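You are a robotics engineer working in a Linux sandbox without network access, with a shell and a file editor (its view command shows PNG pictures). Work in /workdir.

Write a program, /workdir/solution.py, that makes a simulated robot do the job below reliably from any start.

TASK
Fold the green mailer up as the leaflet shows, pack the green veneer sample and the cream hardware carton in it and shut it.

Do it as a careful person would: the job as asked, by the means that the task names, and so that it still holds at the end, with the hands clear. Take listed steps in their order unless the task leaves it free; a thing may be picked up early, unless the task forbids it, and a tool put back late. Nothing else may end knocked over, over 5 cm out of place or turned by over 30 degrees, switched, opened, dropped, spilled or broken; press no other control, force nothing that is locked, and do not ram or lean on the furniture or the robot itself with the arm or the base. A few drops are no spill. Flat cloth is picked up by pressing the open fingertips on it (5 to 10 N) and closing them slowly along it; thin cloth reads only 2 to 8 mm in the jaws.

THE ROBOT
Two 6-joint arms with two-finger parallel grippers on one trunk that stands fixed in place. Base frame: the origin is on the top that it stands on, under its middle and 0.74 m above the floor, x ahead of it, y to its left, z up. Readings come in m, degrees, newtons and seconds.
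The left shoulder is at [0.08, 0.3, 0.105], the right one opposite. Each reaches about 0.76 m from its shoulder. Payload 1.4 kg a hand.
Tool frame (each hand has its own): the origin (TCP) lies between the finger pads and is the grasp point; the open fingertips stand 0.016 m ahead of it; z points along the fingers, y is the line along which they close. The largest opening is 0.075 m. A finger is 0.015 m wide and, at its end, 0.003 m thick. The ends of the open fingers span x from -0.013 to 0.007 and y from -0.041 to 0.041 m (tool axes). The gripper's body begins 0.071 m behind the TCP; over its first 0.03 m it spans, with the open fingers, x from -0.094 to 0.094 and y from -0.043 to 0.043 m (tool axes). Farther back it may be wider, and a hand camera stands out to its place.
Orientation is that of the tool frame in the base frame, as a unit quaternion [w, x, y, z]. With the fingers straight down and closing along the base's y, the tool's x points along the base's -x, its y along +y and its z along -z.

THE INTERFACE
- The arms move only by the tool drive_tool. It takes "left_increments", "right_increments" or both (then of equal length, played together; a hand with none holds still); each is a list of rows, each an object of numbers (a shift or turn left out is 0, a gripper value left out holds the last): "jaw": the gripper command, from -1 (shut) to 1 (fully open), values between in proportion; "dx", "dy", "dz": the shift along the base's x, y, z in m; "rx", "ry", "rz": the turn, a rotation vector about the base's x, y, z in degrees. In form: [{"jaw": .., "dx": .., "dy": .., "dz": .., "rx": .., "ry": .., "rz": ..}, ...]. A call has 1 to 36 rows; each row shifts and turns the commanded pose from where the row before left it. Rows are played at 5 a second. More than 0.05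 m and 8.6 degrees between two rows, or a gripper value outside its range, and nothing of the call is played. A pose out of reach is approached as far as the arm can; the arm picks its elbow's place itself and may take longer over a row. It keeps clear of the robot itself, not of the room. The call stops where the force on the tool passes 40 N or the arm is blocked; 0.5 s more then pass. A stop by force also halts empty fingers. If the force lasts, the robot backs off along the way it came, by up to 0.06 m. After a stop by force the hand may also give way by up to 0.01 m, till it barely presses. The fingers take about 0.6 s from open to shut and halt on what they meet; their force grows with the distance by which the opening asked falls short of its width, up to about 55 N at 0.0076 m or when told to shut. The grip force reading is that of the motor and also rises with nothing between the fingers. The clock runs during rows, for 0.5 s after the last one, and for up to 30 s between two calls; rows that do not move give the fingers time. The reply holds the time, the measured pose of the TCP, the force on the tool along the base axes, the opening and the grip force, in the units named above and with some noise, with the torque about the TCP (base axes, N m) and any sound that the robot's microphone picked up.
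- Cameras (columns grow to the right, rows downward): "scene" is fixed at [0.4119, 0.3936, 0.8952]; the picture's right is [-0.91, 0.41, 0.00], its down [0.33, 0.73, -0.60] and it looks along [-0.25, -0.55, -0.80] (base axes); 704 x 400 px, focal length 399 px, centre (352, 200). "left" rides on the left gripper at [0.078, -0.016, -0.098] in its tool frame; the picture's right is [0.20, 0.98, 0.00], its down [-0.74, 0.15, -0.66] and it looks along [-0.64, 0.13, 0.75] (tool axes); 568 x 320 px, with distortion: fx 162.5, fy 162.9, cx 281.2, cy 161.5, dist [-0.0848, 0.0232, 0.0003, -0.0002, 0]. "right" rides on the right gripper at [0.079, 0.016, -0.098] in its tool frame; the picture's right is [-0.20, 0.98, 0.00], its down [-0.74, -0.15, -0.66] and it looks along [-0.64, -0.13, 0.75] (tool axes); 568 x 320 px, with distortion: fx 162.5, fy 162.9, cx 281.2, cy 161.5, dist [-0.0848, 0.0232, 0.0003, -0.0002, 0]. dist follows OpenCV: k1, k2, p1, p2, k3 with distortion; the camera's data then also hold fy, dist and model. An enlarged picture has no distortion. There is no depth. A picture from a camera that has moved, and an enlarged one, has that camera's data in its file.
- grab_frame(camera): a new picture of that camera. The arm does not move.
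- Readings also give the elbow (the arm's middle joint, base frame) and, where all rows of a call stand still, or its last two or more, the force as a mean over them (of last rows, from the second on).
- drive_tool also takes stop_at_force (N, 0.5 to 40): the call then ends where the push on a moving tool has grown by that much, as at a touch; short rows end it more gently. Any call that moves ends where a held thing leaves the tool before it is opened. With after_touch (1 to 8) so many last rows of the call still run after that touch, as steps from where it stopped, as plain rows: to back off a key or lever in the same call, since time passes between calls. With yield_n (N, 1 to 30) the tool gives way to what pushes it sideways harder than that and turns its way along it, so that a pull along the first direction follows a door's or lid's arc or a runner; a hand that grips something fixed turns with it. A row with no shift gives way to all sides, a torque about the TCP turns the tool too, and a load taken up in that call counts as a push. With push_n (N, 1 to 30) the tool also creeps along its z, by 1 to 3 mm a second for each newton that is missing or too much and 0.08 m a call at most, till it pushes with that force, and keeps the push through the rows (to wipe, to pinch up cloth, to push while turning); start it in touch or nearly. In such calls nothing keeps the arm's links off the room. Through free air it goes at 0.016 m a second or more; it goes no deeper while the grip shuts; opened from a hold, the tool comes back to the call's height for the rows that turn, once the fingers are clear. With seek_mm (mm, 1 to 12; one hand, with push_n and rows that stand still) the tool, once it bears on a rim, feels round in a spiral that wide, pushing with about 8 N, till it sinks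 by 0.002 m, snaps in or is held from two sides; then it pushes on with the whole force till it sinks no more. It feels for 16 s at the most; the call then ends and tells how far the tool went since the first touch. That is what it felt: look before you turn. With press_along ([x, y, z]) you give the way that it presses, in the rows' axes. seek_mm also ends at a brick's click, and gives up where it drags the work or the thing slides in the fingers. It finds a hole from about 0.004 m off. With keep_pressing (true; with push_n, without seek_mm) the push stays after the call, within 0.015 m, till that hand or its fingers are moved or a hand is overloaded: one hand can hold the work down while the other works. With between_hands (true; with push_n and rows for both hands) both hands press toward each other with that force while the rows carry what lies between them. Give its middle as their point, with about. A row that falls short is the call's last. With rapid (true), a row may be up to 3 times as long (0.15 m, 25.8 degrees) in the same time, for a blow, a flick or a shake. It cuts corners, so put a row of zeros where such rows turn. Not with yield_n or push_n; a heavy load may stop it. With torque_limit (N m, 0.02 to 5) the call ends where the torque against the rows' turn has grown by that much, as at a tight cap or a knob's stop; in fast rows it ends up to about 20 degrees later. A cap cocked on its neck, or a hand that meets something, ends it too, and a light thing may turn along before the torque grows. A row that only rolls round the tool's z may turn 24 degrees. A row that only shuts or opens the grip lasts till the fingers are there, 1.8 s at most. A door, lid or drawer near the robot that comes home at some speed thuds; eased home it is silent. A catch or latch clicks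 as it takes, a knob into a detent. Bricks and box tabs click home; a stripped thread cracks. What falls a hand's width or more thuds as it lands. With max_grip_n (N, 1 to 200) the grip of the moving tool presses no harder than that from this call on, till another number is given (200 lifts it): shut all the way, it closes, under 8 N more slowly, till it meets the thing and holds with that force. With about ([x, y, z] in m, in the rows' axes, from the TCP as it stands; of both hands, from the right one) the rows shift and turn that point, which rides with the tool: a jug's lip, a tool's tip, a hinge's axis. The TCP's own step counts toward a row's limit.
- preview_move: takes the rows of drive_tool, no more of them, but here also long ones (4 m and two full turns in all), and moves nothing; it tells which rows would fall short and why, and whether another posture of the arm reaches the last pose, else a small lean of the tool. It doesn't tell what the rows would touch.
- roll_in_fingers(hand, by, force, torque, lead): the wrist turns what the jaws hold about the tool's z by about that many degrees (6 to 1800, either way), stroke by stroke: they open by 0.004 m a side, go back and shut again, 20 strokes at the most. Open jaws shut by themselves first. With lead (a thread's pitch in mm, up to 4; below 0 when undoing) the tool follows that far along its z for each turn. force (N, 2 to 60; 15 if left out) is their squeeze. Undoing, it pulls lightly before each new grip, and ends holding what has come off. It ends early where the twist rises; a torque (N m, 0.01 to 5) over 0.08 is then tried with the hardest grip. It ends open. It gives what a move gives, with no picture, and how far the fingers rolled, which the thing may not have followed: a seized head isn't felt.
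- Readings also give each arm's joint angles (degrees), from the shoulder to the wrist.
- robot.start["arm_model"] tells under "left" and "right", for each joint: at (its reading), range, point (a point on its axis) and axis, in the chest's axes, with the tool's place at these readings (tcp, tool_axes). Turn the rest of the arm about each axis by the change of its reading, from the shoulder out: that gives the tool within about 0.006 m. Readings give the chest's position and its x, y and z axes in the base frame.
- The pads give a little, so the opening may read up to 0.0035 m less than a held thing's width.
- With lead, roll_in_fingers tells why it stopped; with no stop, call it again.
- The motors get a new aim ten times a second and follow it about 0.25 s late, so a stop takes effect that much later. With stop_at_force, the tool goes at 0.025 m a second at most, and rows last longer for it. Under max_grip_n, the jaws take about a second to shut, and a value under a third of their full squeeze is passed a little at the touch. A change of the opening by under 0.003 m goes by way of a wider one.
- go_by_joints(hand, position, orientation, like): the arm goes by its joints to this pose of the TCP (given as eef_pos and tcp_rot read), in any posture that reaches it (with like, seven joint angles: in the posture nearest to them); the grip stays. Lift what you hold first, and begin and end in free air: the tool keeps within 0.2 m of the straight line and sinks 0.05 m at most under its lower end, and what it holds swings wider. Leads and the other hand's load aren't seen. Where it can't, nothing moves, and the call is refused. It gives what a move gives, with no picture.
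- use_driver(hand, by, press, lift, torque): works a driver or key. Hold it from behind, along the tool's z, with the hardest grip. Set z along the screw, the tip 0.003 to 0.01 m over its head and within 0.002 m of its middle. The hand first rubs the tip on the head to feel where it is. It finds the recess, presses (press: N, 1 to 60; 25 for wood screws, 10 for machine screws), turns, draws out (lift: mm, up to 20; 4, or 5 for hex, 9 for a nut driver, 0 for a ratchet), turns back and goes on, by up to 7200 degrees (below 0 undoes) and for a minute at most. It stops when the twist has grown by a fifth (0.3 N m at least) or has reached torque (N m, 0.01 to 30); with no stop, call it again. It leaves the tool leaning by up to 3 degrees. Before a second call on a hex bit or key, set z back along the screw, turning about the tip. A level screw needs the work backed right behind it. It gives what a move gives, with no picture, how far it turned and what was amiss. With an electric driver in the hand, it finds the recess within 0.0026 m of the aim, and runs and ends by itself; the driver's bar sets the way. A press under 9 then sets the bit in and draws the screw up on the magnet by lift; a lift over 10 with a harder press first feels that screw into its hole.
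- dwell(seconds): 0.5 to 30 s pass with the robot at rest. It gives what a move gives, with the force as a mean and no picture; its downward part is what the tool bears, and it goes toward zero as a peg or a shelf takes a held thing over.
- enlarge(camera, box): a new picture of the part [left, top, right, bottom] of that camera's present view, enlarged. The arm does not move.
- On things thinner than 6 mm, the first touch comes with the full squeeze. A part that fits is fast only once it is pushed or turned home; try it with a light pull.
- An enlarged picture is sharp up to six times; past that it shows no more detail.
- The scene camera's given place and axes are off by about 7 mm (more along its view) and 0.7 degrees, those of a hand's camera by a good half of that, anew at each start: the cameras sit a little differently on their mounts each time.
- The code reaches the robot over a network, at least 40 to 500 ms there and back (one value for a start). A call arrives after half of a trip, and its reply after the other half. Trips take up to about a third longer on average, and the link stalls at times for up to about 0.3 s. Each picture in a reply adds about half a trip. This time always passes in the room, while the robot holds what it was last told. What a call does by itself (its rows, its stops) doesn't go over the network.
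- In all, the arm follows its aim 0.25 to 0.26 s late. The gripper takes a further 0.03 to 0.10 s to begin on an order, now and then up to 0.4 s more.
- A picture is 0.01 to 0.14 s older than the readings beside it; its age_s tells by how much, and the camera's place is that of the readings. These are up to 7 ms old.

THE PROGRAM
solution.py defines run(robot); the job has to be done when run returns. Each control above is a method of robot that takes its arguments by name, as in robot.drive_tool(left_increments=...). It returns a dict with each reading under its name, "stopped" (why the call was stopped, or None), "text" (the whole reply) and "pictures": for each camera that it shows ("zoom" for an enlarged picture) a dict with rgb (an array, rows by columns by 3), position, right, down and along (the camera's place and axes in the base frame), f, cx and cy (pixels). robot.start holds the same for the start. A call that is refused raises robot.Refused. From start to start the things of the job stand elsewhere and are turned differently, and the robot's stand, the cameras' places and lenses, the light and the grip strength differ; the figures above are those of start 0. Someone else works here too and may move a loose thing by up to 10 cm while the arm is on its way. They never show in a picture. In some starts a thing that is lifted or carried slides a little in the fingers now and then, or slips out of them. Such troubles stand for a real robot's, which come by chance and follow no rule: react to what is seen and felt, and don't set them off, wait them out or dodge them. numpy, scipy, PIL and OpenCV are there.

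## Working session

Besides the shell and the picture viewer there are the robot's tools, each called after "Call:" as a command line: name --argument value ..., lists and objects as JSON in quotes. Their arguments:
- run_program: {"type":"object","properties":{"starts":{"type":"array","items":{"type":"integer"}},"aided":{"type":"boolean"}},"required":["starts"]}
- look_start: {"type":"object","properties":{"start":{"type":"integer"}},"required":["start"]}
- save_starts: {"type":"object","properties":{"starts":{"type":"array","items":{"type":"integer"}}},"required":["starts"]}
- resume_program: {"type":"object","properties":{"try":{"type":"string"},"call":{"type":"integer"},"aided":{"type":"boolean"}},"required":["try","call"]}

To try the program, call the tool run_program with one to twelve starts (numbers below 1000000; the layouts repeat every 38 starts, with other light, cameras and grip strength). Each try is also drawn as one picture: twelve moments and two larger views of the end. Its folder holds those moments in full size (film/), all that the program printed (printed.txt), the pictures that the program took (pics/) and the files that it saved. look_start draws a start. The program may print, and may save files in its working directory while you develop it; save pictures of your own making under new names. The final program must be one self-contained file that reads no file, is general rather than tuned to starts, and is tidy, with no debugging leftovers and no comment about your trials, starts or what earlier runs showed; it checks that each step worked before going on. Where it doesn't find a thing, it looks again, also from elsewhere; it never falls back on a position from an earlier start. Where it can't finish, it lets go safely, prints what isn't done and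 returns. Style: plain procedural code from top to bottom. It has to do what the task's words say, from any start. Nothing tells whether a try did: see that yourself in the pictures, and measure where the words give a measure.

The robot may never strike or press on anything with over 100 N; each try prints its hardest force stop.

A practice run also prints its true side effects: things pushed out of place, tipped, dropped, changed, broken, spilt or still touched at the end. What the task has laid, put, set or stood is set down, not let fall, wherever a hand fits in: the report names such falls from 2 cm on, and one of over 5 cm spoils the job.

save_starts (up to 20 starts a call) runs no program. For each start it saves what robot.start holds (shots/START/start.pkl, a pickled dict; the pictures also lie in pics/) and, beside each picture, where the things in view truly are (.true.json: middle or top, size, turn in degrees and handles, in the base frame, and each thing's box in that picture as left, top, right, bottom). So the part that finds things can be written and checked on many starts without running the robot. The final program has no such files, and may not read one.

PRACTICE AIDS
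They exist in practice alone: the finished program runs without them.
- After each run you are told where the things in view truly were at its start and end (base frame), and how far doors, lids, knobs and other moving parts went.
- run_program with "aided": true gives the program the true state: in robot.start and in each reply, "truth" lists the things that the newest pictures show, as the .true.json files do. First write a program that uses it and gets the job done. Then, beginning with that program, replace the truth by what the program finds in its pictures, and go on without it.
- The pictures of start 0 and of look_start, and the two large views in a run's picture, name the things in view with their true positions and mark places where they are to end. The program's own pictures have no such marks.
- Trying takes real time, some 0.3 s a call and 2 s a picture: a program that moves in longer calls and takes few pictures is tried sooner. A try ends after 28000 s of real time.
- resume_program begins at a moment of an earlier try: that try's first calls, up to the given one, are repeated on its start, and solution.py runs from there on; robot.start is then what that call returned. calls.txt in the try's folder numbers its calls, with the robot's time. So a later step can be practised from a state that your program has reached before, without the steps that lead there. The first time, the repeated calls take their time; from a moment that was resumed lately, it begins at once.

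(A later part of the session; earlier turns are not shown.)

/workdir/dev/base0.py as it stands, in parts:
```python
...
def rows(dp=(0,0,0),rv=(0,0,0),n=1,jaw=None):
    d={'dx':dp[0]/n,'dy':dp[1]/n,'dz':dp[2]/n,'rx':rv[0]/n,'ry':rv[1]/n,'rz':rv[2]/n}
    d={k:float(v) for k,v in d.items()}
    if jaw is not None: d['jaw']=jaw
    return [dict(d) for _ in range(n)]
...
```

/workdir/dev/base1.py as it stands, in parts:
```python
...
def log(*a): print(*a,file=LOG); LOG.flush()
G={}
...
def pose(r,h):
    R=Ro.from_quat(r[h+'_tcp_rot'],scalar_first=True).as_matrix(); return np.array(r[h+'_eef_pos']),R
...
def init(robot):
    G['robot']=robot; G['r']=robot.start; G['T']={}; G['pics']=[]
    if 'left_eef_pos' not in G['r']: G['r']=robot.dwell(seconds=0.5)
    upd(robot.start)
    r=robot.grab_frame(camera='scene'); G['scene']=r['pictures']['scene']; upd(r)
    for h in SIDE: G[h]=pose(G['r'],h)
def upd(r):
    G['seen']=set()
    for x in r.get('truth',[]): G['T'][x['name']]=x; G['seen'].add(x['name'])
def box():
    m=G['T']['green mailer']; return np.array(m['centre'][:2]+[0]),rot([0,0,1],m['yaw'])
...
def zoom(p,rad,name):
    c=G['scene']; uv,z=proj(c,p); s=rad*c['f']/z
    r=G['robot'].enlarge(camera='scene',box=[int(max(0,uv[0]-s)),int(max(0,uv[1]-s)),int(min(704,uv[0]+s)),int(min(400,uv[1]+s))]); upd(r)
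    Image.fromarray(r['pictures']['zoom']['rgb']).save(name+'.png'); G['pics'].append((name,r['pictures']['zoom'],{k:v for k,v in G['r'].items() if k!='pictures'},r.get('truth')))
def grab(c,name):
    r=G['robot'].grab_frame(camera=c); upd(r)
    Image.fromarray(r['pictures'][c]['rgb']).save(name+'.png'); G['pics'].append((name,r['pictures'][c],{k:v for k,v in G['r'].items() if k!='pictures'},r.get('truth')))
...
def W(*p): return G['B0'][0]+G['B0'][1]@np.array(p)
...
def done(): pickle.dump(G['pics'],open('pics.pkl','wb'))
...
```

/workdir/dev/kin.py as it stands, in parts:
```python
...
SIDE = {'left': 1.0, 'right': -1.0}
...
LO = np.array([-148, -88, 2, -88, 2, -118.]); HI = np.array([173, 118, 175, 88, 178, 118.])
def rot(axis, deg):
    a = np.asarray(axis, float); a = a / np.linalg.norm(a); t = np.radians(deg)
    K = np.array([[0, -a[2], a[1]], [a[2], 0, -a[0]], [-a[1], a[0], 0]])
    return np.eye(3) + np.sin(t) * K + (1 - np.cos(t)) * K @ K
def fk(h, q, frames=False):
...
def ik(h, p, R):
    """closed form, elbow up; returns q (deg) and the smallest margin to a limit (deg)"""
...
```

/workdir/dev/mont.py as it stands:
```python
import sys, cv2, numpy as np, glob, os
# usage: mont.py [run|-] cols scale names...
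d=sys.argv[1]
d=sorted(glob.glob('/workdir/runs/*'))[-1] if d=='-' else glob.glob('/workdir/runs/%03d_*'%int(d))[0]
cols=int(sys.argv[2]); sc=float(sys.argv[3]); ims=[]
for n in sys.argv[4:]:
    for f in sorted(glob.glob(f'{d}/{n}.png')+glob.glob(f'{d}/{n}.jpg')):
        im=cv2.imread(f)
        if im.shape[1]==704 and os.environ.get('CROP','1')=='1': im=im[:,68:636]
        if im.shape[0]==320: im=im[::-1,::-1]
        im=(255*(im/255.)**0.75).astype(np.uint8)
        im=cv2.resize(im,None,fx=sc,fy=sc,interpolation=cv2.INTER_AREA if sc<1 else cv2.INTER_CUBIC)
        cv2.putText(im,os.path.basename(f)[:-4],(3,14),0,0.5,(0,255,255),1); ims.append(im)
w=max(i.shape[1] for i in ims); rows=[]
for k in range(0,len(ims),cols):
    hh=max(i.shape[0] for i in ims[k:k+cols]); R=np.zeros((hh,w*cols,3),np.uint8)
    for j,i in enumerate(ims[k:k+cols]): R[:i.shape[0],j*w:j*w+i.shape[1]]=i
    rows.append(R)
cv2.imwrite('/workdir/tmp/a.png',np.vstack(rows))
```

Call:
run_program --starts '[26]' --aided true

```text
start 26: the program ran to its end; ended at 83 s after 52 calls; force stops 1, the hardest at 40 N; side effects: none; picture: runs/017_start26/film.png
truly, at the start (base frame, m): green mailer middle [0.246, -0.018, 0.002], turned 49.0 degrees; green veneer sample middle [0.312, -0.277, 0.008], turned -155.0 degrees; green mailer inside top [0.243, -0.016, 0.003], turned 49.0 degrees; cream hardware carton middle [0.254, 0.339, 0.009], turned 5.0 degrees; green mailer right inner wall middle [0.373, 0.131, 0.002], turned to 0.0 degrees (shut 90.0, open 0.0); green mailer right wall top middle [0.352, 0.105, 0.002], turned to 0.0 degrees (shut 90.0, open 0.0); green mailer left front ear middle [0.233, -0.165, 0.002], turned to -0.0 degrees (shut 90.0,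 open 0.0); green mailer right back ear middle [0.259, 0.128, 0.002], turned to 0.0 degrees (shut 90.0, open 0.0); green mailer right outer wall middle [0.33, 0.08, 0.002], turned to -0.0 degrees (shut 90.0, open 0.0); green mailer front wall middle [0.312, -0.075, 0.002], turned to 0.0 degrees (shut 90.0, open 0.0); green mailer right lid wing middle [0.186, 0.177, 0.002], turned to 0.0 degrees (shut 90.0, open 0.0); green mailer right front ear middle [0.389, 0.017, 0.002], turned to -0.0 degrees (shut 90.0, open 0.0); green mailer left outer wall middle [0.162, -0.116, 0.002], turned to -0.0 degrees (shut 90.0, open 0.0); green mailer left wall top middle [0.14, -0.142, 0.002], turned to 0.0 degrees (shut 90.0, open 0.0); green mailer left inner wall middle [0.118, -0.167, 0.002], turned to 0.0 degrees (shut 90.0, open 0.0); green mailer back wall middle [0.18, 0.038, 0.002], turned to -0.0 degrees (shut 90.0, open 0.0)
truly, at the end (base frame, m): green mailer middle [0.237, -0.008, 0.002], turned 49.0 degrees; green veneer sample middle [0.312, -0.277, 0.008], turned -155.0 degrees; green mailer inside top [0.234, -0.005, 0.003], turned 49.0 degrees; cream hardware carton middle [0.254, 0.339, 0.009], turned 5.0 degrees; green mailer right lid wing middle [0.179, 0.188, 0.002], turned to 0.3 degrees (shut 90.0, open 0.0); green mailer right back ear middle [0.252, 0.139, 0.002], turned to 0.2 degrees (shut 90.0, open 0.0); green mailer left front ear middle [0.222, -0.155, 0.002], turned to 0.3 degrees (shut 90.0, open 0.0); green mailer right inner wall middle [0.367, 0.139, 0.002], turned to -0.0 degrees (shut 90.0, open 0.0); green mailer left inner wall middle [0.108, -0.155, 0.002], turned to -0.0 degrees (shut 90.0, open 0.0); green mailer right wall top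 middle [0.345, 0.114, 0.002], turned to -0.1 degrees (shut 90.0, open 0.0); green mailer tuck flap middle [0.046, 0.16, 0.002], turned to 0.0 degrees (shut 90.0, open 0.0); green mailer left wall top middle [0.13, -0.13, 0.002], turned to -0.0 degrees (shut 90.0, open 0.0); green mailer right outer wall middle [0.322, 0.089, 0.002], turned to 0.1 degrees (shut 90.0, open 0.0); green mailer lid middle [0.108, 0.106, 0.002], turned to 0.1 degrees (shut 90.0, open 0.0); green mailer left outer wall middle [0.152, -0.105, 0.002], turned to 0.1 degrees (shut 90.0, open 0.0); green mailer back wall middle [0.172, 0.049, 0.002], turned to -0.1 degrees (shut 90.0, open 0.0)
truly, parts that move: green mailer right inner wall turns from 90 (shut) to 0 (open) degrees: 0 at the start, 0 to 0 on the way, -0 at the end; green mailer right wall top turns from 90 (shut) to 0 (open) degrees: 0 at the start, -0.1 to 0 on the way, -0.1 at the end; green mailer left front ear turns from 90 (shut) to 0 (open) degrees: -0 at the start, -0 to 0.3 on the way, 0.3 at the end; green mailer right back ear turns from 90 (shut) to 0 (open) degrees: 0 at the start, 0 to 0.2 on the way, 0.2 at the end; green mailer right outer wall turns from 90 (shut) to 0 (open) degrees: -0 at the start, -0 to 0.5 on the way, 0.1 at the end; green mailer front wall turns from 90 (shut) to 0 (open) degrees: 0 at the start, -0.1 to 0.6 on the way, 0.1 at the end; green mailer right lid wing turns from 90 (shut) to 0 (open) degrees: 0 at the start, 0 to 0.3 on the way, 0.3 at the end; green mailer right front ear turns from 90 (shut) to 0 (open) degrees: -0 at the start, -0 to 0.2 on the way, 0.2 at the end
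```

```bash
cd /workdir; ./lg; python3 dev/mont.py - 3 0.7 'a?' 'b*' 'c*' 'd*' e
```

```text
down r 8 cmd [-35 -124 0] at [-34. -122.3 2.2] F [1.7 0.5 10.8] m30 w75.0 g0 M246,-18,2 49 t0 
edge r 9 cmd [-35 -115 0] at [-33.4 -118.7 2.1] F [1.1 -5.7 9.3] m32 w75.0 g0 M246,-18,2 49 t0 
rock r 12 cmd [-35 -90 53] at [-35.5 -124.6 12.6] F [-0.4 0.3 0.7] m34 w71.2 g0 M239,-11,2 49 t0 F=0 lo=0 ro=0 stops so far: 1, the hardest at 40 N stopped in row 12 (right hand): the force on the tool passed its limit at 40 N (the readings are from after the stop); the commanded pose is now the measured one
back r 14 cmd [-35 -52 4] at [-35.4 -57.7 3.8] F [-1.8 -1.8 12.1] m34 w58.3 g0 M239,-11,2 49 t0 stops so far: 1, the hardest at 40 N
w40 r 15 cmd [-35 -52 4] at [-34.8 -61.9 4.2] F [-0.2 -1.3 13.8] m36 w49.6 g2 M239,-11,2 49 t0 stops so far: 1, the hardest at 40 N
w25 r 17 cmd [-35 -52 4] at [-33.6 -61.5 4.7] F [-0.9 -2.1 14.1] m36 w26.5 g1 M240,-12,2 49 t0 stops so far: 1, the hardest at 40 N
w12 r 18 cmd [-35 -52 4] at [-32.6 -63. 5.] F [0.5 -3.4 14.9] m36 w12.2 g0 M241,-12,2 49 t0 stops so far: 1, the hardest at 40 N
w0 r 19 cmd [-35 -52 4] at [-32. -65.2 5.2] F [0.2 -4.2 13.9] m36 w0.0 g46 M241,-13,2 49 t0 stops so far: 1, the hardest at 40 N
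t30 r 22 cmd [-35 -52 10] at [-30.3 -59.1 11.7] F [-0.7 -2.6 4.1] m30 w0.0 g47 M238,-10,2 49 t0 stops so far: 1, the hardest at 40 N
t60 r 23 cmd [-35 -50 7] at [-27.5 -53.9 15.3] F [-0.9 -2.1 7.9] m13 w0.0 g45 M238,-10,2 49 t0 stops so far: 1, the hardest at 40 N
t68 r 24 cmd [-35 -49 6] at [-26.3 -48.2 17.] F [-0.3 -2.7 3.2] m4 w0.0 g46 M238,-8,2 49 t0 the right forearm leant on something, up to 12 N stops so far: 1, the hardest at 40 N
back r 28 cmd [-35 -57 12] at [-32.1 -53. 8.] F [-0.3 0.2 0.1] m11 w0.0 g46 M237,-8,2 49 t0 the right forearm leant on something, up to 11 N stops so far: 1, the hardest at 40 N
open r 29 cmd [-35 -57 12] at [-32.8 -53.1 7.6] F [0.2 0.1 -0.3] m32 w38.1 g0 M237,-8,2 49 t0 stops so far: 1, the hardest at 40 N
 wait 3 33.0 M237,-8,2 49 t0 
up r 34 cmd [-35 -57 90] at [-32.1 -55.1 83.9] F [-1. 0.3 -0.8] m15 w38.1 g0 M237,-8,2 49 t0 stops so far: 1, the hardest at 40 N
None r 38 cmd [-325 -300 150] at [-322.6 -294.9 146.4] F [-0.6 -0.7 -0.6] m16 w38.1 g0 M237,-8,2 49 t0 stops so far: 1, the hardest at 40 N
over l 42 cmd [0 -57 90] at [3.5 -57.6 92.6] F [-0.7 -1.4 0.3] m9 w38.1 g0 M237,-8,2 49 t0 stops so far: 1, the hardest at 40 N
in l 43 cmd [0 -57 20] at [1.3 -58. 23.6] F [0.6 -0.3 -0.8] m15 w38.1 g0 M237,-8,2 49 t0 stops so far: 1, the hardest at 40 N
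grip l 45 cmd [0 -57 20] at [1.5 -57.8 23.4] F [0.1 0.3 0.4] m17 w0.0 g46 M237,-8,2 49 t0 stops so far: 1, the hardest at 40 N
lift l 46 cmd [0 -57 40] at [0.8 -56.3 37.7] F [0.1 -0.1 -0.4] m17 w0.0 g46 M237,-8,2 49 t0 stops so far: 1, the hardest at 40 N
lift l 47 cmd [0 -57 60] at [1.3 -56.5 57.6] F [0.2 0.2 -0.3] m16 w0.0 g46 M237,-8,2 49 t0 stops so far: 1, the hardest at 40 N
lift l 49 cmd [0 -57 90] at [1.3 -54.8 88.1] F [0.4 0.4 -0.7] m9 w0.0 g46 M237,-8,2 49 t0 stops so far: 1, the hardest at 40 N
down l 51 cmd [0 -57 22] at [0.4 -57.2 26.5] F [0. -0.3 0.7] m15 w0.0 g46 M237,-8,2 49 t0 stops so far: 1, the hardest at 40 N
carried l 58 cmd [0 -56 22] at [-0.5 -55.1 22.9] F [-0.5 0.6 0.8] m18 w0.0 g46 M237,-8,2 49 t0 stops so far: 1, the hardest at 40 N
open l 60 cmd [0 -56 22] at [-0.4 -55.8 22.8] F [0.6 0.1 0.1] m29 w38.1 g0 M237,-8,2 49 t0 stops so far: 1, the hardest at 40 N
up l 61 cmd [0 -56 90] at [-0.6 -55.7 88.1] F [-0.5 -0.4 -0.6] m14 w38.1 g0 M237,-8,2 49 t0 stops so far: 1, the hardest at 40 N
None l 66 cmd [-450 30 150] at [-449.5 29.2 150.9] F [0.2 0.8 -0.9] m14 w38.1 g0 M237,-8,2 49 t0 stops so far: 1, the hardest at 40 N
None r 69 cmd [106 122 90] at [-154.5 -111.4 119.9] F [-0.6 -1. 0.5] m-62 w75.0 g0 M237,-8,2 49 t0 right hand out of reach, approached as far as the arm can: row 10 (row 10: joint 6 at its end (1 is at the shoulder); short by 0.009 m and 1.0 degrees) stops so far: 1, the hardest at 40 N
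None r 70 cmd [106 122 15] at [-154. -110.6 119.3] F [-0.7 -0.1 0.1] m-36 w75.0 g0 M237,-8,2 49 t0 right hand out of reach, approached as far as the arm can: row 1 (row 1: joint 6 at its end (1 is at the shoulder); short by 0.027 m and 0.0 degrees) stops so far: 1, the hardest at 40 N
down r 71 cmd [106 122 0] at [-152.1 -109.3 117.3] F [-0.4 0. 0.] m-36 w75.0 g0 M237,-8,2 49 t0 right hand out of reach, approached as far as the arm can: row 2 (row 2: joint 6 at its end (1 is at the shoulder); short by 0.007 m and 0.0 degrees) stops so far: 1, the hardest at 40 N
edge r 72 cmd [106 113 0] at [-148.2 -108.8 116.2] F [-0.2 -0.3 -1.3] m-35 w75.0 g0 M237,-8,2 49 t0 right hand out of reach, approached as far as the arm can: row 3 (row 3: joint 6 at its end (1 is at the shoulder); short by 0.005 m and 0.0 degrees) stops so far: 1, the hardest at 40 N
rock r 74 cmd [106 94 46] at [-147.5 -108.3 115.7] F [-0.2 0.9 -0.7] m-59 w72.1 g0 M237,-8,2 49 t0 right hand out of reach, approached as far as the arm can: row 1 (row 1: joint 6 at its end (1 is at the shoulder); short by 0.027 m and 4.0 degrees) stops so far: 1, the hardest at 40 N
back r 76 cmd [106 53 6] at [-97.4 -147.4 124.5] F [-0.1 -0.8 0.4] m-61 w72.1 g0 M237,-8,2 49 t0 right hand out of reach, approached as far as the arm can: row 1 (row 1: joint 6 at its end (1 is at the shoulder); short by 0.028 m and 5.0 degrees) stops so far: 1, the hardest at 40 N
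None r 77 cmd [-97 -147 125] at [-97. -147.6 122.4] F [-0.1 -0.2 -0.2] m2 w66.0 g0 M237,-8,2 49 t0 stops so far: 1, the hardest at 40 N
up r 78 cmd [106 26 90] at [-96.2 -147.1 122.5] F [-0.4 -1. 0.8] m-31 w66.0 g0 M237,-8,2 49 t0 right hand out of reach, approached as far as the arm can: row 1 (row 1: joint 6 at its end (1 is at the shoulder); short by 0.028 m and 0.0 degrees) stops so far: 1, the hardest at 40 N
None r 81 cmd [-325 -300 150] at [-323.5 -300. 149.5] F [0.2 1.1 -0.8] m9 w66.0 g0 M237,-8,2 49 t0 stops so far: 1, the hardest at 40 N
 wait 1 82.9 M237,-8,2 49 t0 
```

View /workdir/tmp/a.png

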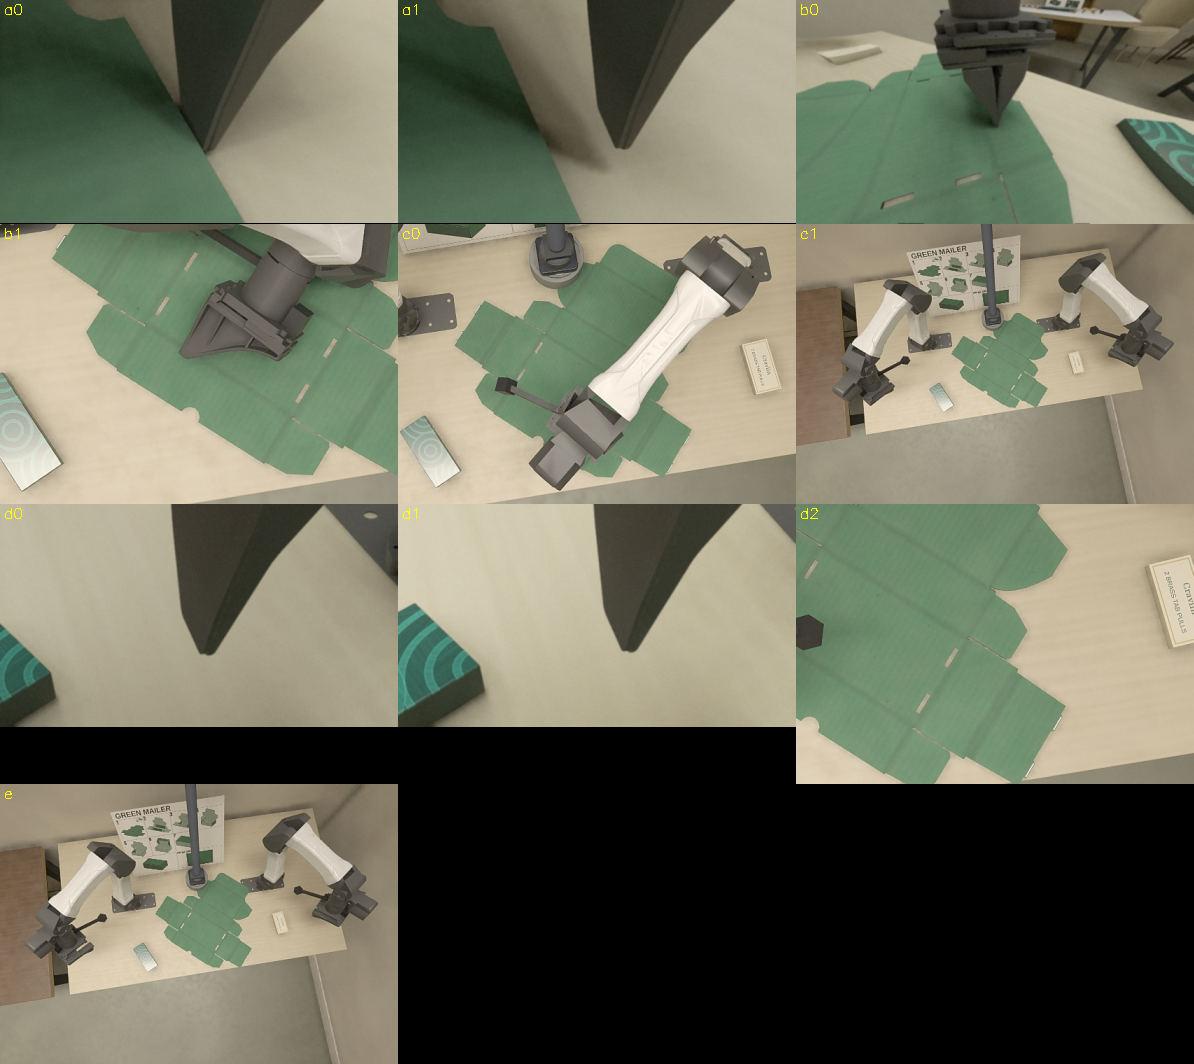

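```bash
cd /workdir
cat > dev/body.py <<'E'
def arm_spheres(h, q, width=0.075):
    p, R, J = fk(h, q, True)
    w = width / 2 + 0.003
    hand = np.array([[-0.003, w, 0.009, 0.007], [-0.003, -w, 0.009, 0.007], [-0.011, w, -0.010, 0.018], [-0.011, -w, -0.010, 0.018],
                     [-0.02, w, -0.04, 0.027], [-0.02, -w, -0.04, 0.027], [-0.068, w, -0.05, 0.027], [-0.068, -w, -0.05, 0.027],
                     [-0.025, 0, -0.085, 0.048], [-0.06, 0, -0.085, 0.048], [-0.044, 0, -0.13, 0.04], [-0.044, 0, -0.166, 0.045],
                     [0.015, 0, -0.13, 0.02], [0.05, -0.01 * SIDE[h], -0.122, 0.02], [0.083, -0.016 * SIDE[h], -0.106, 0.026]])
    hand[:, :3] = p + hand[:, :3] @ R.T
    sh, el, wr = J[1][0], J[2][0], J[3][0]
    bend = el + rot(J[2][1], -76.2) @ (wr - el) * 0.238
    out = [np.r_[sh + (el - sh) * t, r] for t, r in ((0, 0.068), (0.2, 0.045), (0.4, 0.045), (0.6, 0.045), (0.8, 0.045), (1, 0.058))]
    out += [np.r_[bend + (wr - bend) * t, 0.045] for t in (0.2, 0.4, 0.6, 0.8, 1)]
    out.append(np.r_[J[4][0] + J[4][1] * SIDE[h] * 0.025, 0.048])
    return np.vstack([hand, out])
E
cat > tmp/ov.py <<'E'
import sys,pickle,cv2,glob
exec(open('dev/kin.py').read()); exec(open('dev/body.py').read())
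P=pickle.load(open(glob.glob('runs/017*/pics.pkl')[0],'rb')); ims=[]
for name,c,r,t in P:
    if name not in('b1','c0','e'): continue
    im=cv2.resize(c['rgb'][:,:,::-1],None,fx=1,fy=1); im=(255*(im/255.)**0.7).astype(np.uint8)
    for h in SIDE:
        for s in arm_spheres(h,np.delete(r[h+'_joint angles'],2),r[h+'_width']):
            d=s[:3]-c['position']; z=d@c['along']
            cv2.circle(im,(int(c['cx']+c['f']*(d@c['right'])/z),int(c['cy']+c['f']*(d@c['down'])/z)),int(c['f']*s[3]/z),(0,0,255),1)
    if name=='e': im=cv2.resize(im[40:290,0:660],None,fx=2.133,fy=2.133); 
    ims.append(im)
cv2.imwrite('tmp/a.png',np.vstack([np.hstack(ims[:2]),ims[2][:,:1408]]))
E
python3 tmp/ov.py
```

```text
(no output)
```

View /workdir/tmp/a.png

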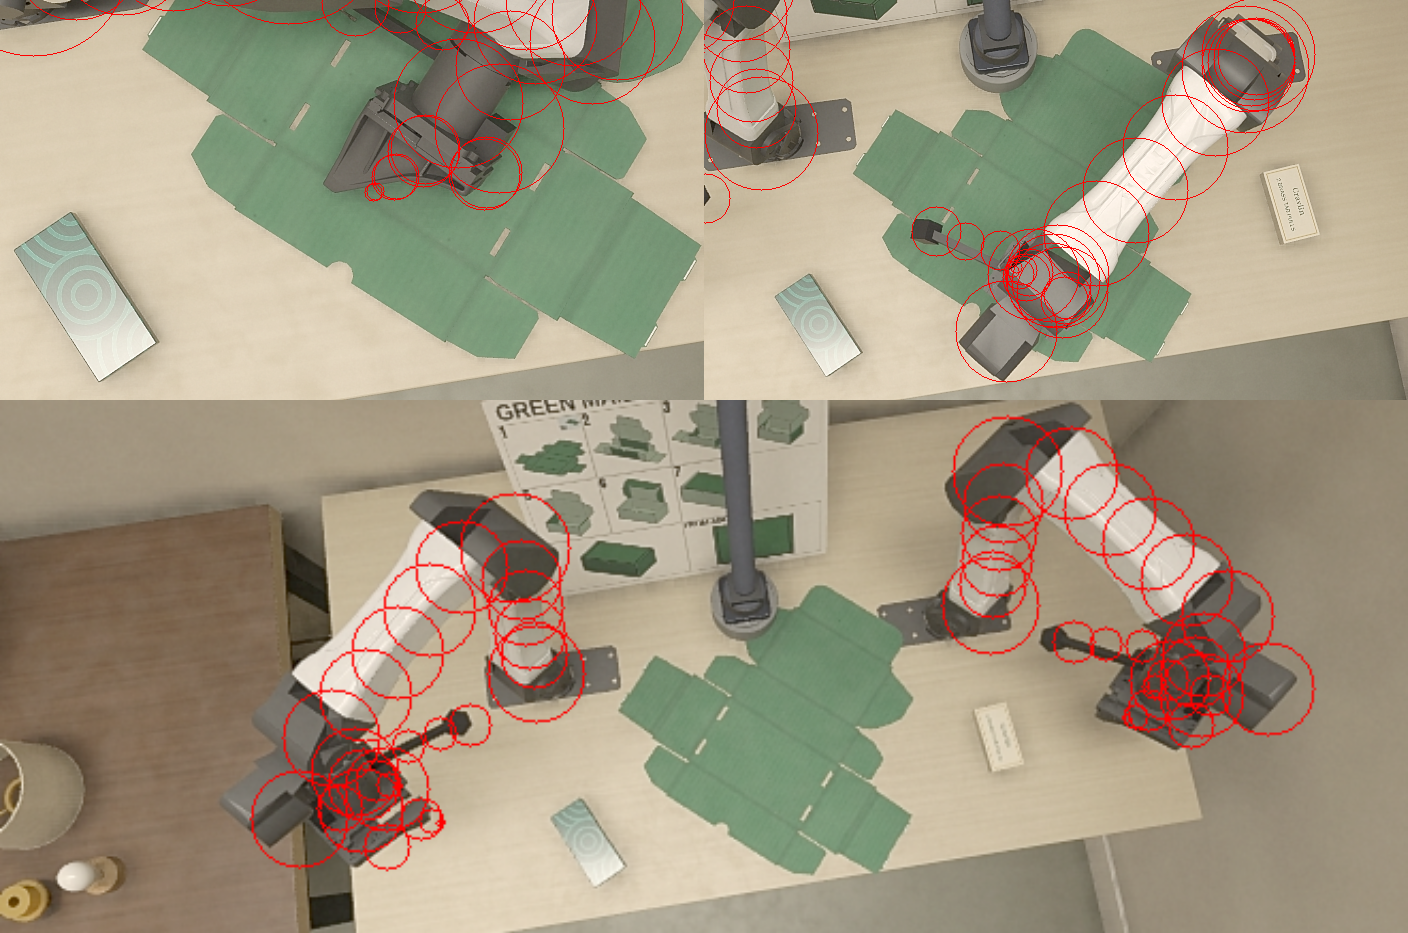

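```bash
cd /workdir; cat > dev/base2.py <<'E'
def joints(h): return ik(h,*pose(G['r'],h))[0]
def clear(h,q):
    s=arm_spheres(h,q); c,r=s[:,:3],s[:,3]; o='left' if h=='right' else 'right'
    so=arm_spheres(o,joints(o)) if G.get('so_t')!=(G['r']['time'],o) else G['so']; G['so']=so; G['so_t']=(G['r']['time'],o)
    d=[(c[:15,2]-r[:15]).min()-0.01,(c[21:,2]-r[21:]).min()-0.01,(np.hypot(c[:,0],c[:,1])-r-np.where(c[:,2]-r<0.1,0.048,0.025)).min(),
       (np.linalg.norm(c[:,None]-so[None,:,:3],axis=2)-r[:,None]-so[None,:,3]).min(),
       (np.linalg.norm(c[:15,None]-c[None,15:20],axis=2)-r[:15,None]-r[None,15:20]).min()+0.01,(c[:,0]-r+0.16).min(),(0.64-abs(c[:,1])-r).min()]
    return min(d)
def plan(h,q0,q1,need=0.015):
    def ok(a,b):
        n=int(abs(b-a).max()/4)+2
        return all(clear(h,a+(b-a)*t)>need for t in np.linspace(0,1,n)[1:])
    if ok(q0,q1): return [q0,q1]
    rng=np.random.default_rng(0)
    for i in range(300):
        m=np.clip((q0+q1)/2+rng.normal(size=6)*(10+i/6),LO+3,HI-3)
        if m[2]>28 and clear(h,m)>need and ok(q0,m) and ok(m,q1): return [q0,m,q1]
def travel(h,q1,jaw=None):
    qs=plan(h,ik(h,*G[h])[0],q1)
    if qs is None: return False
    last,lastR=G[h]; rows=[]
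    for a,b in zip(qs,qs[1:]):
        n=int(max(abs(b-a)[:3].max()/4,abs(b-a)[3:].max()/5))+1
        while True:
            P=[fk(h,a+(b-a)*t) for t in np.linspace(0,1,n+1)]
            if all(np.linalg.norm(x[0]-y[0])<0.045 and Ro.from_matrix(x[1]@y[1].T).magnitude()<0.14 for x,y in zip(P,P[1:])): break
            n+=1+n//8
        for pi,Ri in P[1:]:
            d=dict(zip(('dx','dy','dz','rx','ry','rz'),map(float,np.r_[pi-last,Ro.from_matrix(Ri@lastR.T).as_rotvec(degrees=True)]))); last,lastR=pi,Ri
            if jaw is not None: d['jaw']=jaw
            rows.append(d)
    for i in range(0,len(rows),36):
        r=G['robot'].drive_tool(**{h+'_increments':rows[i:i+36]}); G['r']=r; upd(r)
        if r['stopped'] or 'out of reach' in r['text']: log('travel',r['text'][-300:]); raise SystemExit
    G[h]=(last,lastR); G[h+'want']=None; G['dq']=qs[-1]-qs[-2]
    return True
def run(robot):
    try: main(robot)
    except SystemExit: log('ABORT')
    finally: done()
E
cat > dev/e12.py <<'E'
def main(robot):
    init(robot); G['B0']=box(); rng=np.random.default_rng(1); rec=[]; pickle.dump(rec,open('rec.pkl','wb'))
    park={h:np.array([-15,-25,100,110,90,0.]) for h in SIDE}
    for h in SIDE: log(h,travel(h,park[h]))
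    grab('scene','s'); zoom(W(0,0.05,0),0.26,'z')
    for h in SIDE:
        n=0
        for it in range(20000):
            q=rng.uniform(LO+5,HI-5); p,R=fk(h,q)
            if q[2]<30 or R[2,2]>-0.5 or not 0.04<p[2]<0.17: continue
            cam=p+R@[0.078,0,-0.098]; al=R@[-0.64,0.13*SIDE[h],0.75]; d=W(0,0,0)-cam
            if al[2]>-0.45 or np.linalg.norm(d)>0.32 or d@al/np.linalg.norm(d)<0.8 or clear(h,q)<0.02: continue
            if not travel(h,q,jaw=float(rng.choice([-1,1]))): continue
            r0={k:v for k,v in G['r'].items() if k not in('pictures','truth')}
            G['r']=robot.dwell(seconds=0.5)
            grab(h,f'{h}{n}'); rec.append((h,q,G['dq'],r0,len(G['pics'])-1)); n+=1
            if n==14: break
        travel(h,park[h])
    pickle.dump(rec,open('rec.pkl','wb')); log(len(rec))
E
cat dev/kin.py dev/body.py dev/base1.py dev/base2.py dev/e12.py > solution.py
```

```text
(no output)
```

Call:
run_program --starts '[26,5,35,1]' --aided true

```text
start 26: the program ran to its end; ended at 2 s after 2 calls; force stops 0; side effects: none; picture: runs/018_start26/film.png
truly, at the start (base frame, m): green mailer middle [0.246, -0.018, 0.002], turned 49.0 degrees; green veneer sample middle [0.312, -0.277, 0.008], turned -155.0 degrees; green mailer inside top [0.243, -0.016, 0.003], turned 49.0 degrees; cream hardware carton middle [0.254, 0.339, 0.009], turned 5.0 degrees; green mailer right inner wall middle [0.373, 0.131, 0.002], turned to 0.0 degrees (shut 90.0, open 0.0); green mailer right wall top middle [0.352, 0.105, 0.002], turned to 0.0 degrees (shut 90.0, open 0.0); green mailer left front ear middle [0.233, -0.165, 0.002], turned to -0.0 degrees (shut 90.0, open 0.0); green mailer right back ear middle [0.259, 0.128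, 0.002], turned to 0.0 degrees (shut 90.0, open 0.0); green mailer right outer wall middle [0.33, 0.08, 0.002], turned to -0.0 degrees (shut 90.0, open 0.0); green mailer front wall middle [0.312, -0.075, 0.002], turned to 0.0 degrees (shut 90.0, open 0.0); green mailer right lid wing middle [0.186, 0.177, 0.002], turned to 0.0 degrees (shut 90.0, open 0.0); green mailer right front ear middle [0.389, 0.017, 0.002], turned to -0.0 degrees (shut 90.0, open 0.0); green mailer left outer wall middle [0.162, -0.116, 0.002], turned to -0.0 degrees (shut 90.0, open 0.0); green mailer left wall top middle [0.14, -0.142, 0.002], turned to 0.0 degrees (shut 90.0, open 0.0); green mailer left inner wall middle [0.118, -0.167, 0.002], turned to 0.0 degrees (shut 90.0, open 0.0); green mailer back wall middle [0.18, 0.038, 0.002], turned to -0.0 degrees (shut 90.0, open 0.0)
truly, at the end (base frame, m): green mailer middle [0.246, -0.018, 0.002], turned 49.0 degrees; green veneer sample middle [0.312, -0.277, 0.008], turned -155.0 degrees; green mailer inside top [0.243, -0.016, 0.003], turned 49.0 degrees; cream hardware carton middle [0.254, 0.339, 0.009], turned 5.0 degrees; green mailer left front ear middle [0.233, -0.165, 0.002], turned to -0.0 degrees (shut 90.0, open 0.0); green mailer right inner wall middle [0.373, 0.131, 0.002], turned to 0.0 degrees (shut 90.0, open 0.0); green mailer right lid wing middle [0.186, 0.177, 0.002], turned to 0.0 degrees (shut 90.0, open 0.0); green mailer right back ear middle [0.259, 0.128, 0.002], turned to 0.0 degrees (shut 90.0, open 0.0); green mailer front wall middle [0.312, -0.075, 0.002], turned to 0.0 degrees (shut 90.0, open 0.0); green mailer right wall top middle [0.352, 0.105, 0.002], turned to 0.0 degrees (shut 90.0, open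 0.0); green mailer right outer wall middle [0.33, 0.08, 0.002], turned to -0.0 degrees (shut 90.0, open 0.0); green mailer left outer wall middle [0.162, -0.116, 0.002], turned to -0.0 degrees (shut 90.0, open 0.0); green mailer left wall top middle [0.14, -0.142, 0.002], turned to 0.0 degrees (shut 90.0, open 0.0); green mailer left inner wall middle [0.118, -0.167, 0.002], turned to 0.0 degrees (shut 90.0, open 0.0); green mailer right front ear middle [0.389, 0.017, 0.002], turned to -0.0 degrees (shut 90.0, open 0.0); green mailer lid middle [0.115, 0.094, 0.002], turned to -0.0 degrees (shut 90.0, open 0.0)
truly, parts that move: green mailer right inner wall turns from 90 (shut) to 0 (open) degrees: 0 at the start, 0 to 0 on the way, 0 at the end; green mailer right wall top turns from 90 (shut) to 0 (open) degrees: 0 at the start, 0 to 0 on the way, 0 at the end; green mailer left front ear turns from 90 (shut) to 0 (open) degrees: -0 at the start, -0 to -0 on the way, -0 at the end; green mailer right back ear turns from 90 (shut) to 0 (open) degrees: 0 at the start, 0 to 0 on the way, 0 at the end; green mailer right outer wall turns from 90 (shut) to 0 (open) degrees: -0 at the start, -0 to -0 on the way, -0 at the end; green mailer front wall turns from 90 (shut) to 0 (open) degrees: 0 at the start, 0 to 0 on the way, 0 at the end; green mailer right lid wing turns from 90 (shut) to 0 (open) degrees: 0 at the start, 0 to 0 on the way, 0 at the end; green mailer right front ear turns from 90 (shut) to 0 (open) degrees: -0 at the start, -0 to -0 on the way, -0 at the end

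start 5: the program ran to its end; ended at 2 s after 2 calls; force stops 0; side effects: none; picture: runs/018_start5/film.png
truly, at the start (base frame, m): green mailer middle [0.226, -0.077, 0.002], turned 98.0 degrees; green veneer sample middle [0.245, -0.503, 0.008], turned -52.0 degrees; green mailer inside top [0.222, -0.078, 0.003], turned 98.0 degrees; cream hardware carton middle [0.066, 0.125, 0.009], turned -150.0 degrees; green mailer right front ear middle [0.294, 0.054, 0.002], turned to -0.0 degrees (shut 90.0, open 0.0); green mailer right inner wall middle [0.199, 0.117, 0.002], turned to 0.0 degrees (shut 90.0, open 0.0); green mailer right wall top middle [0.203, 0.084, 0.002], turned to 0.0 degrees (shut 90.0, open 0.0); green mailer right outer wall middle [0.208, 0.051, 0.002], turned to -0.0 degrees (shut 90.0, open 0.0); green mailer left inner wall middle [0.253, -0.271, 0.002], turned to 0.0 degrees (shut 90.0, open 0.0); green mailer front wall middle [0.312, -0.065, 0.002], turned to 0.0 degrees (shut 90.0, open 0.0); green mailer right back ear middle [0.124, 0.03, 0.002], turned to 0.0 degrees (shut 90.0, open 0.0); green mailer left wall top middle [0.249, -0.238, 0.002], turned to 0.0 degrees (shut 90.0, open 0.0); green mailer left back ear middle [0.158, -0.208, 0.002], turned to 0.0 degrees (shut 90.0, open 0.0); green mailer left outer wall middle [0.244, -0.205, 0.002], turned to -0.0 degrees (shut 90.0, open 0.0); green mailer left lid wing middle [0.07, -0.21, 0.002], turned to 0.0 degrees (shut 90.0, open 0.0)
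truly, at the end (base frame, m): green mailer middle [0.226, -0.077, 0.002], turned 98.0 degrees; green veneer sample middle [0.245, -0.503, 0.008], turned -52.0 degrees; green mailer inside top [0.222, -0.078, 0.003], turned 98.0 degrees; cream hardware carton middle [0.066, 0.125, 0.009], turned -150.0 degrees; green mailer right inner wall middle [0.199, 0.117, 0.002], turned to 0.0 degrees (shut 90.0, open 0.0); green mailer right wall top middle [0.203, 0.084, 0.002], turned to 0.0 degrees (shut 90.0, open 0.0); green mailer right front ear middle [0.294, 0.054, 0.002], turned to -0.0 degrees (shut 90.0, open 0.0); green mailer right outer wall middle [0.208, 0.051, 0.002], turned to -0.0 degrees (shut 90.0, open 0.0); green mailer left inner wall middle [0.253, -0.271, 0.002], turned to 0.0 degrees (shut 90.0, open 0.0); green mailer right back ear middle [0.124, 0.03, 0.002], turned to 0.0 degrees (shut 90.0, open 0.0); green mailer left wall top middle [0.249, -0.238, 0.002], turned to 0.0 degrees (shut 90.0, open 0.0); green mailer front wall middle [0.312, -0.065, 0.002], turned to 0.0 degrees (shut 90.0, open 0.0); green mailer left back ear middle [0.158, -0.208, 0.002], turned to 0.0 degrees (shut 90.0, open 0.0); green mailer left outer wall middle [0.244, -0.205, 0.002], turned to -0.0 degrees (shut 90.0, open 0.0); green mailer left lid wing middle [0.07, -0.21, 0.002], turned to 0.0 degrees (shut 90.0, open 0.0)
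truly, parts that move: green mailer right front ear turns from 90 (shut) to 0 (open) degrees: -0 at the start, -0 to -0 on the way, -0 at the end; green mailer right inner wall turns from 90 (shut) to 0 (open) degrees: 0 at the start, 0 to 0 on the way, 0 at the end; green mailer right wall top turns from 90 (shut) to 0 (open) degrees: 0 at the start, 0 to 0 on the way, 0 at the end; green mailer right outer wall turns from 90 (shut) to 0 (open) degrees: -0 at the start, -0 to -0 on the way, -0 at the end; green mailer left inner wall turns from 90 (shut) to 0 (open) degrees: 0 at the start, 0 to 0 on the way, 0 at the end; green mailer front wall turns from 90 (shut) to 0 (open) degrees: 0 at the start, 0 to 0 on the way, 0 at the end; green mailer right back ear turns from 90 (shut) to 0 (open) degrees: 0 at the start, 0 to 0 on the way, 0 at the end; green mailer left wall top turns from 90 (shut) to 0 (open) degrees: 0 at the start, 0 to 0 on the way, 0 at the end

start 35: the program ran to its end; ended at 2 s after 2 calls; force stops 0; side effects: none; picture: runs/018_start35/film.png
truly, at the start (base frame, m): green mailer middle [0.209, 0.126, 0.002], turned 101.0 degrees; green veneer sample middle [0.189, -0.174, 0.008], turned -122.0 degrees; green mailer inside top [0.205, 0.125, 0.003], turned 101.0 degrees; cream hardware carton middle [0.09, 0.465, 0.009], turned -30.0 degrees; green mailer right front ear middle [0.269, 0.261, 0.002], turned to -0.0 degrees (shut 90.0, open 0.0); green mailer front wall middle [0.294, 0.143, 0.002], turned to 0.0 degrees (shut 90.0, open 0.0); green mailer right outer wall middle [0.184, 0.253, 0.002], turned to -0.0 degrees (shut 90.0, open 0.0); green mailer right wall top middle [0.177, 0.286, 0.002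], turned to 0.0 degrees (shut 90.0, open 0.0); green mailer right inner wall middle [0.17, 0.319, 0.002], turned to 0.0 degrees (shut 90.0, open 0.0); green mailer left inner wall middle [0.248, -0.066, 0.002], turned to 0.0 degrees (shut 90.0, open 0.0); green mailer left front ear middle [0.317, 0.025, 0.002], turned to -0.0 degrees (shut 90.0, open 0.0); green mailer right back ear middle [0.101, 0.227, 0.002], turned to 0.0 degrees (shut 90.0, open 0.0); green mailer left wall top middle [0.241, -0.033, 0.002], turned to 0.0 degrees (shut 90.0, open 0.0); green mailer back wall middle [0.124, 0.109, 0.002], turned to -0.0 degrees (shut 90.0, open 0.0); green mailer left outer wall middle [0.234, 0.0, 0.002], turned to -0.0 degrees (shut 90.0, open 0.0); green mailer left back ear middle [0.149, -0.008, 0.002], turned to 0.0 degrees (shut 90.0, open 0.0)
truly, at the end (base frame, m): green mailer middle [0.209, 0.126, 0.002], turned 101.0 degrees; cream hardware carton middle [0.09, 0.465, 0.009], turned -30.0 degrees; green mailer right front ear middle [0.269, 0.261, 0.002], turned to -0.0 degrees (shut 90.0, open 0.0); green mailer right wall top middle [0.177, 0.286, 0.002], turned to 0.0 degrees (shut 90.0, open 0.0); green mailer right inner wall middle [0.17, 0.319, 0.002], turned to 0.0 degrees (shut 90.0, open 0.0); green mailer right outer wall middle [0.184, 0.253, 0.002], turned to -0.0 degrees (shut 90.0, open 0.0); green mailer front wall middle [0.294, 0.143, 0.002], turned to 0.0 degrees (shut 90.0, open 0.0); green mailer right back ear middle [0.101, 0.227, 0.002], turned to 0.0 degrees (shut 90.0, open 0.0); green mailer left inner wall middle [0.248, -0.066, 0.002], turned to 0.0 degrees (shut 90.0, open 0.0); green mailer left wall top middle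 [0.241, -0.033, 0.002], turned to 0.0 degrees (shut 90.0, open 0.0); green mailer back wall middle [0.124, 0.109, 0.002], turned to -0.0 degrees (shut 90.0, open 0.0); green mailer left front ear middle [0.317, 0.025, 0.002], turned to -0.0 degrees (shut 90.0, open 0.0); green mailer right lid wing middle [0.018, 0.2, 0.002], turned to 0.0 degrees (shut 90.0, open 0.0); green mailer lid middle [0.04, 0.092, 0.002], turned to -0.0 degrees (shut 90.0, open 0.0); green mailer left back ear middle [0.149, -0.008, 0.002], turned to 0.0 degrees (shut 90.0, open 0.0)
truly, parts that move: green mailer right front ear turns from 90 (shut) to 0 (open) degrees: -0 at the start, -0 to -0 on the way, -0 at the end; green mailer front wall turns from 90 (shut) to 0 (open) degrees: 0 at the start, 0 to 0 on the way, 0 at the end; green mailer right outer wall turns from 90 (shut) to 0 (open) degrees: -0 at the start, -0 to -0 on the way, -0 at the end; green mailer right wall top turns from 90 (shut) to 0 (open) degrees: 0 at the start, 0 to 0 on the way, 0 at the end; green mailer right inner wall turns from 90 (shut) to 0 (open) degrees: 0 at the start, 0 to 0 on the way, 0 at the end; green mailer left inner wall turns from 90 (shut) to 0 (open) degrees: 0 at the start, 0 to 0 on the way, 0 at the end; green mailer left front ear turns from 90 (shut) to 0 (open) degrees: -0 at the start, -0 to -0 on the way, -0 at the end; green mailer right back ear turns from 90 (shut) to 0 (open) degrees: 0 at the start, 0 to 0 on the way, 0 at the end

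start 1: the program ran to its end; ended at 1 s after 2 calls; force stops 0; side effects: none; picture: runs/018_start1/film.png
truly, at the start (base frame, m): green mailer middle [0.195, -0.099, 0.002], turned 83.0 degrees; green veneer sample middle [0.081, -0.494, 0.008], turned 94.0 degrees; green mailer inside top [0.191, -0.098, 0.003], turned 83.0 degrees; cream hardware carton middle [0.093, 0.128, 0.009], turned 59.0 degrees; green mailer left front ear middle [0.265, -0.229, 0.002], turned to -0.0 degrees (shut 90.0, open 0.0); green mailer front wall middle [0.281, -0.11, 0.002], turned to 0.0 degrees (shut 90.0, open 0.0); green mailer left wall top middle [0.175, -0.26, 0.002], turned to 0.0 degrees (shut 90.0, open 0.0); green mailer left inner wall middle [0.17, -0.293, 0.002], turned to 0.0 degrees (shut 90.0, open 0.0); green mailer left outer wall middle [0.179, -0.227, 0.002], turned to -0.0 degrees (shut 90.0, open 0.0); green mailer right inner wall middle [0.22, 0.096, 0.002], turned to 0.0 degrees (shut 90.0, open 0.0); green mailer right wall top middle [0.216, 0.063, 0.002], turned to 0.0 degrees (shut 90.0, open 0.0); green mailer right front ear middle [0.295, 0.009, 0.002], turned to -0.0 degrees (shut 90.0, open 0.0); green mailer left back ear middle [0.095, -0.207, 0.002], turned to 0.0 degrees (shut 90.0, open 0.0); green mailer right outer wall middle [0.212, 0.029, 0.002], turned to -0.0 degrees (shut 90.0, open 0.0); green mailer back wall middle [0.109, -0.088, 0.002], turned to -0.0 degrees (shut 90.0, open 0.0); green mailer right back ear middle [0.125, 0.031, 0.002], turned to 0.0 degrees (shut 90.0, open 0.0)
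truly, at the end (base frame, m): green mailer middle [0.195, -0.099, 0.002], turned 83.0 degrees; green veneer sample middle [0.081, -0.494, 0.008], turned 94.0 degrees; green mailer inside top [0.191, -0.098, 0.003], turned 83.0 degrees; cream hardware carton middle [0.093, 0.128, 0.009], turned 59.0 degrees; green mailer left front ear middle [0.265, -0.229, 0.002], turned to -0.0 degrees (shut 90.0, open 0.0); green mailer front wall middle [0.281, -0.11, 0.002], turned to 0.0 degrees (shut 90.0, open 0.0); green mailer left wall top middle [0.175, -0.26, 0.002], turned to 0.0 degrees (shut 90.0, open 0.0); green mailer left inner wall middle [0.17, -0.293, 0.002], turned to 0.0 degrees (shut 90.0, open 0.0); green mailer left outer wall middle [0.179, -0.227, 0.002], turned to -0.0 degrees (shut 90.0, open 0.0); green mailer right inner wall middle [0.22, 0.096, 0.002], turned to 0.0 degrees (shut 90.0, open 0.0); green mailer right wall top middle [0.216, 0.063, 0.002], turned to 0.0 degrees (shut 90.0, open 0.0); green mailer left back ear middle [0.095, -0.207, 0.002], turned to 0.0 degrees (shut 90.0, open 0.0); green mailer right front ear middle [0.295, 0.009, 0.002], turned to -0.0 degrees (shut 90.0, open 0.0); green mailer right outer wall middle [0.212, 0.029, 0.002], turned to -0.0 degrees (shut 90.0, open 0.0); green mailer back wall middle [0.109, -0.088, 0.002], turned to -0.0 degrees (shut 90.0, open 0.0); green mailer right back ear middle [0.125, 0.031, 0.002], turned to 0.0 degrees (shut 90.0, open 0.0)
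truly, parts that move: green mailer left front ear turns from 90 (shut) to 0 (open) degrees: -0 at the start, -0 to -0 on the way, -0 at the end; green mailer front wall turns from 90 (shut) to 0 (open) degrees: 0 at the start, 0 to 0 on the way, 0 at the end; green mailer left wall top turns from 90 (shut) to 0 (open) degrees: 0 at the start, 0 to 0 on the way, 0 at the end; green mailer left inner wall turns from 90 (shut) to 0 (open) degrees: 0 at the start, 0 to 0 on the way, 0 at the end; green mailer left outer wall turns from 90 (shut) to 0 (open) degrees: -0 at the start, -0 to -0 on the way, -0 at the end; green mailer right inner wall turns from 90 (shut) to 0 (open) degrees: 0 at the start, 0 to 0 on the way, 0 at the end; green mailer right wall top turns from 90 (shut) to 0 (open) degrees: 0 at the start, 0 to 0 on the way, 0 at the end; green mailer right front ear turns from 90 (shut) to 0 (open) degrees: -0 at the start, -0 to -0 on the way, -0 at the end
```

```bash
cd /workdir; for i in 18 19 20 21; do ./lg $i; done; python3 dev/mont.py - 4 0.5 'left[0-7]' 'right[0-3]'
```

```text
sed: read error on /workdir/runs/018_start1: Is a directory
ls: cannot access '/workdir/runs/019_*': No such file or directory
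sed: can't read /log.txt: No such file or directory
ls: cannot access '/workdir/runs/020_*': No such file or directory
sed: can't read /log.txt: No such file or directory
ls: cannot access '/workdir/runs/021_*': No such file or directory
sed: can't read /log.txt: No such file or directory
Traceback (most recent call last):
  File "/workdir/dev/mont.py", line 14, in <module>
    w=max(i.shape[1] for i in ims); rows=[]
ValueError: max() iterable argument is empty
```

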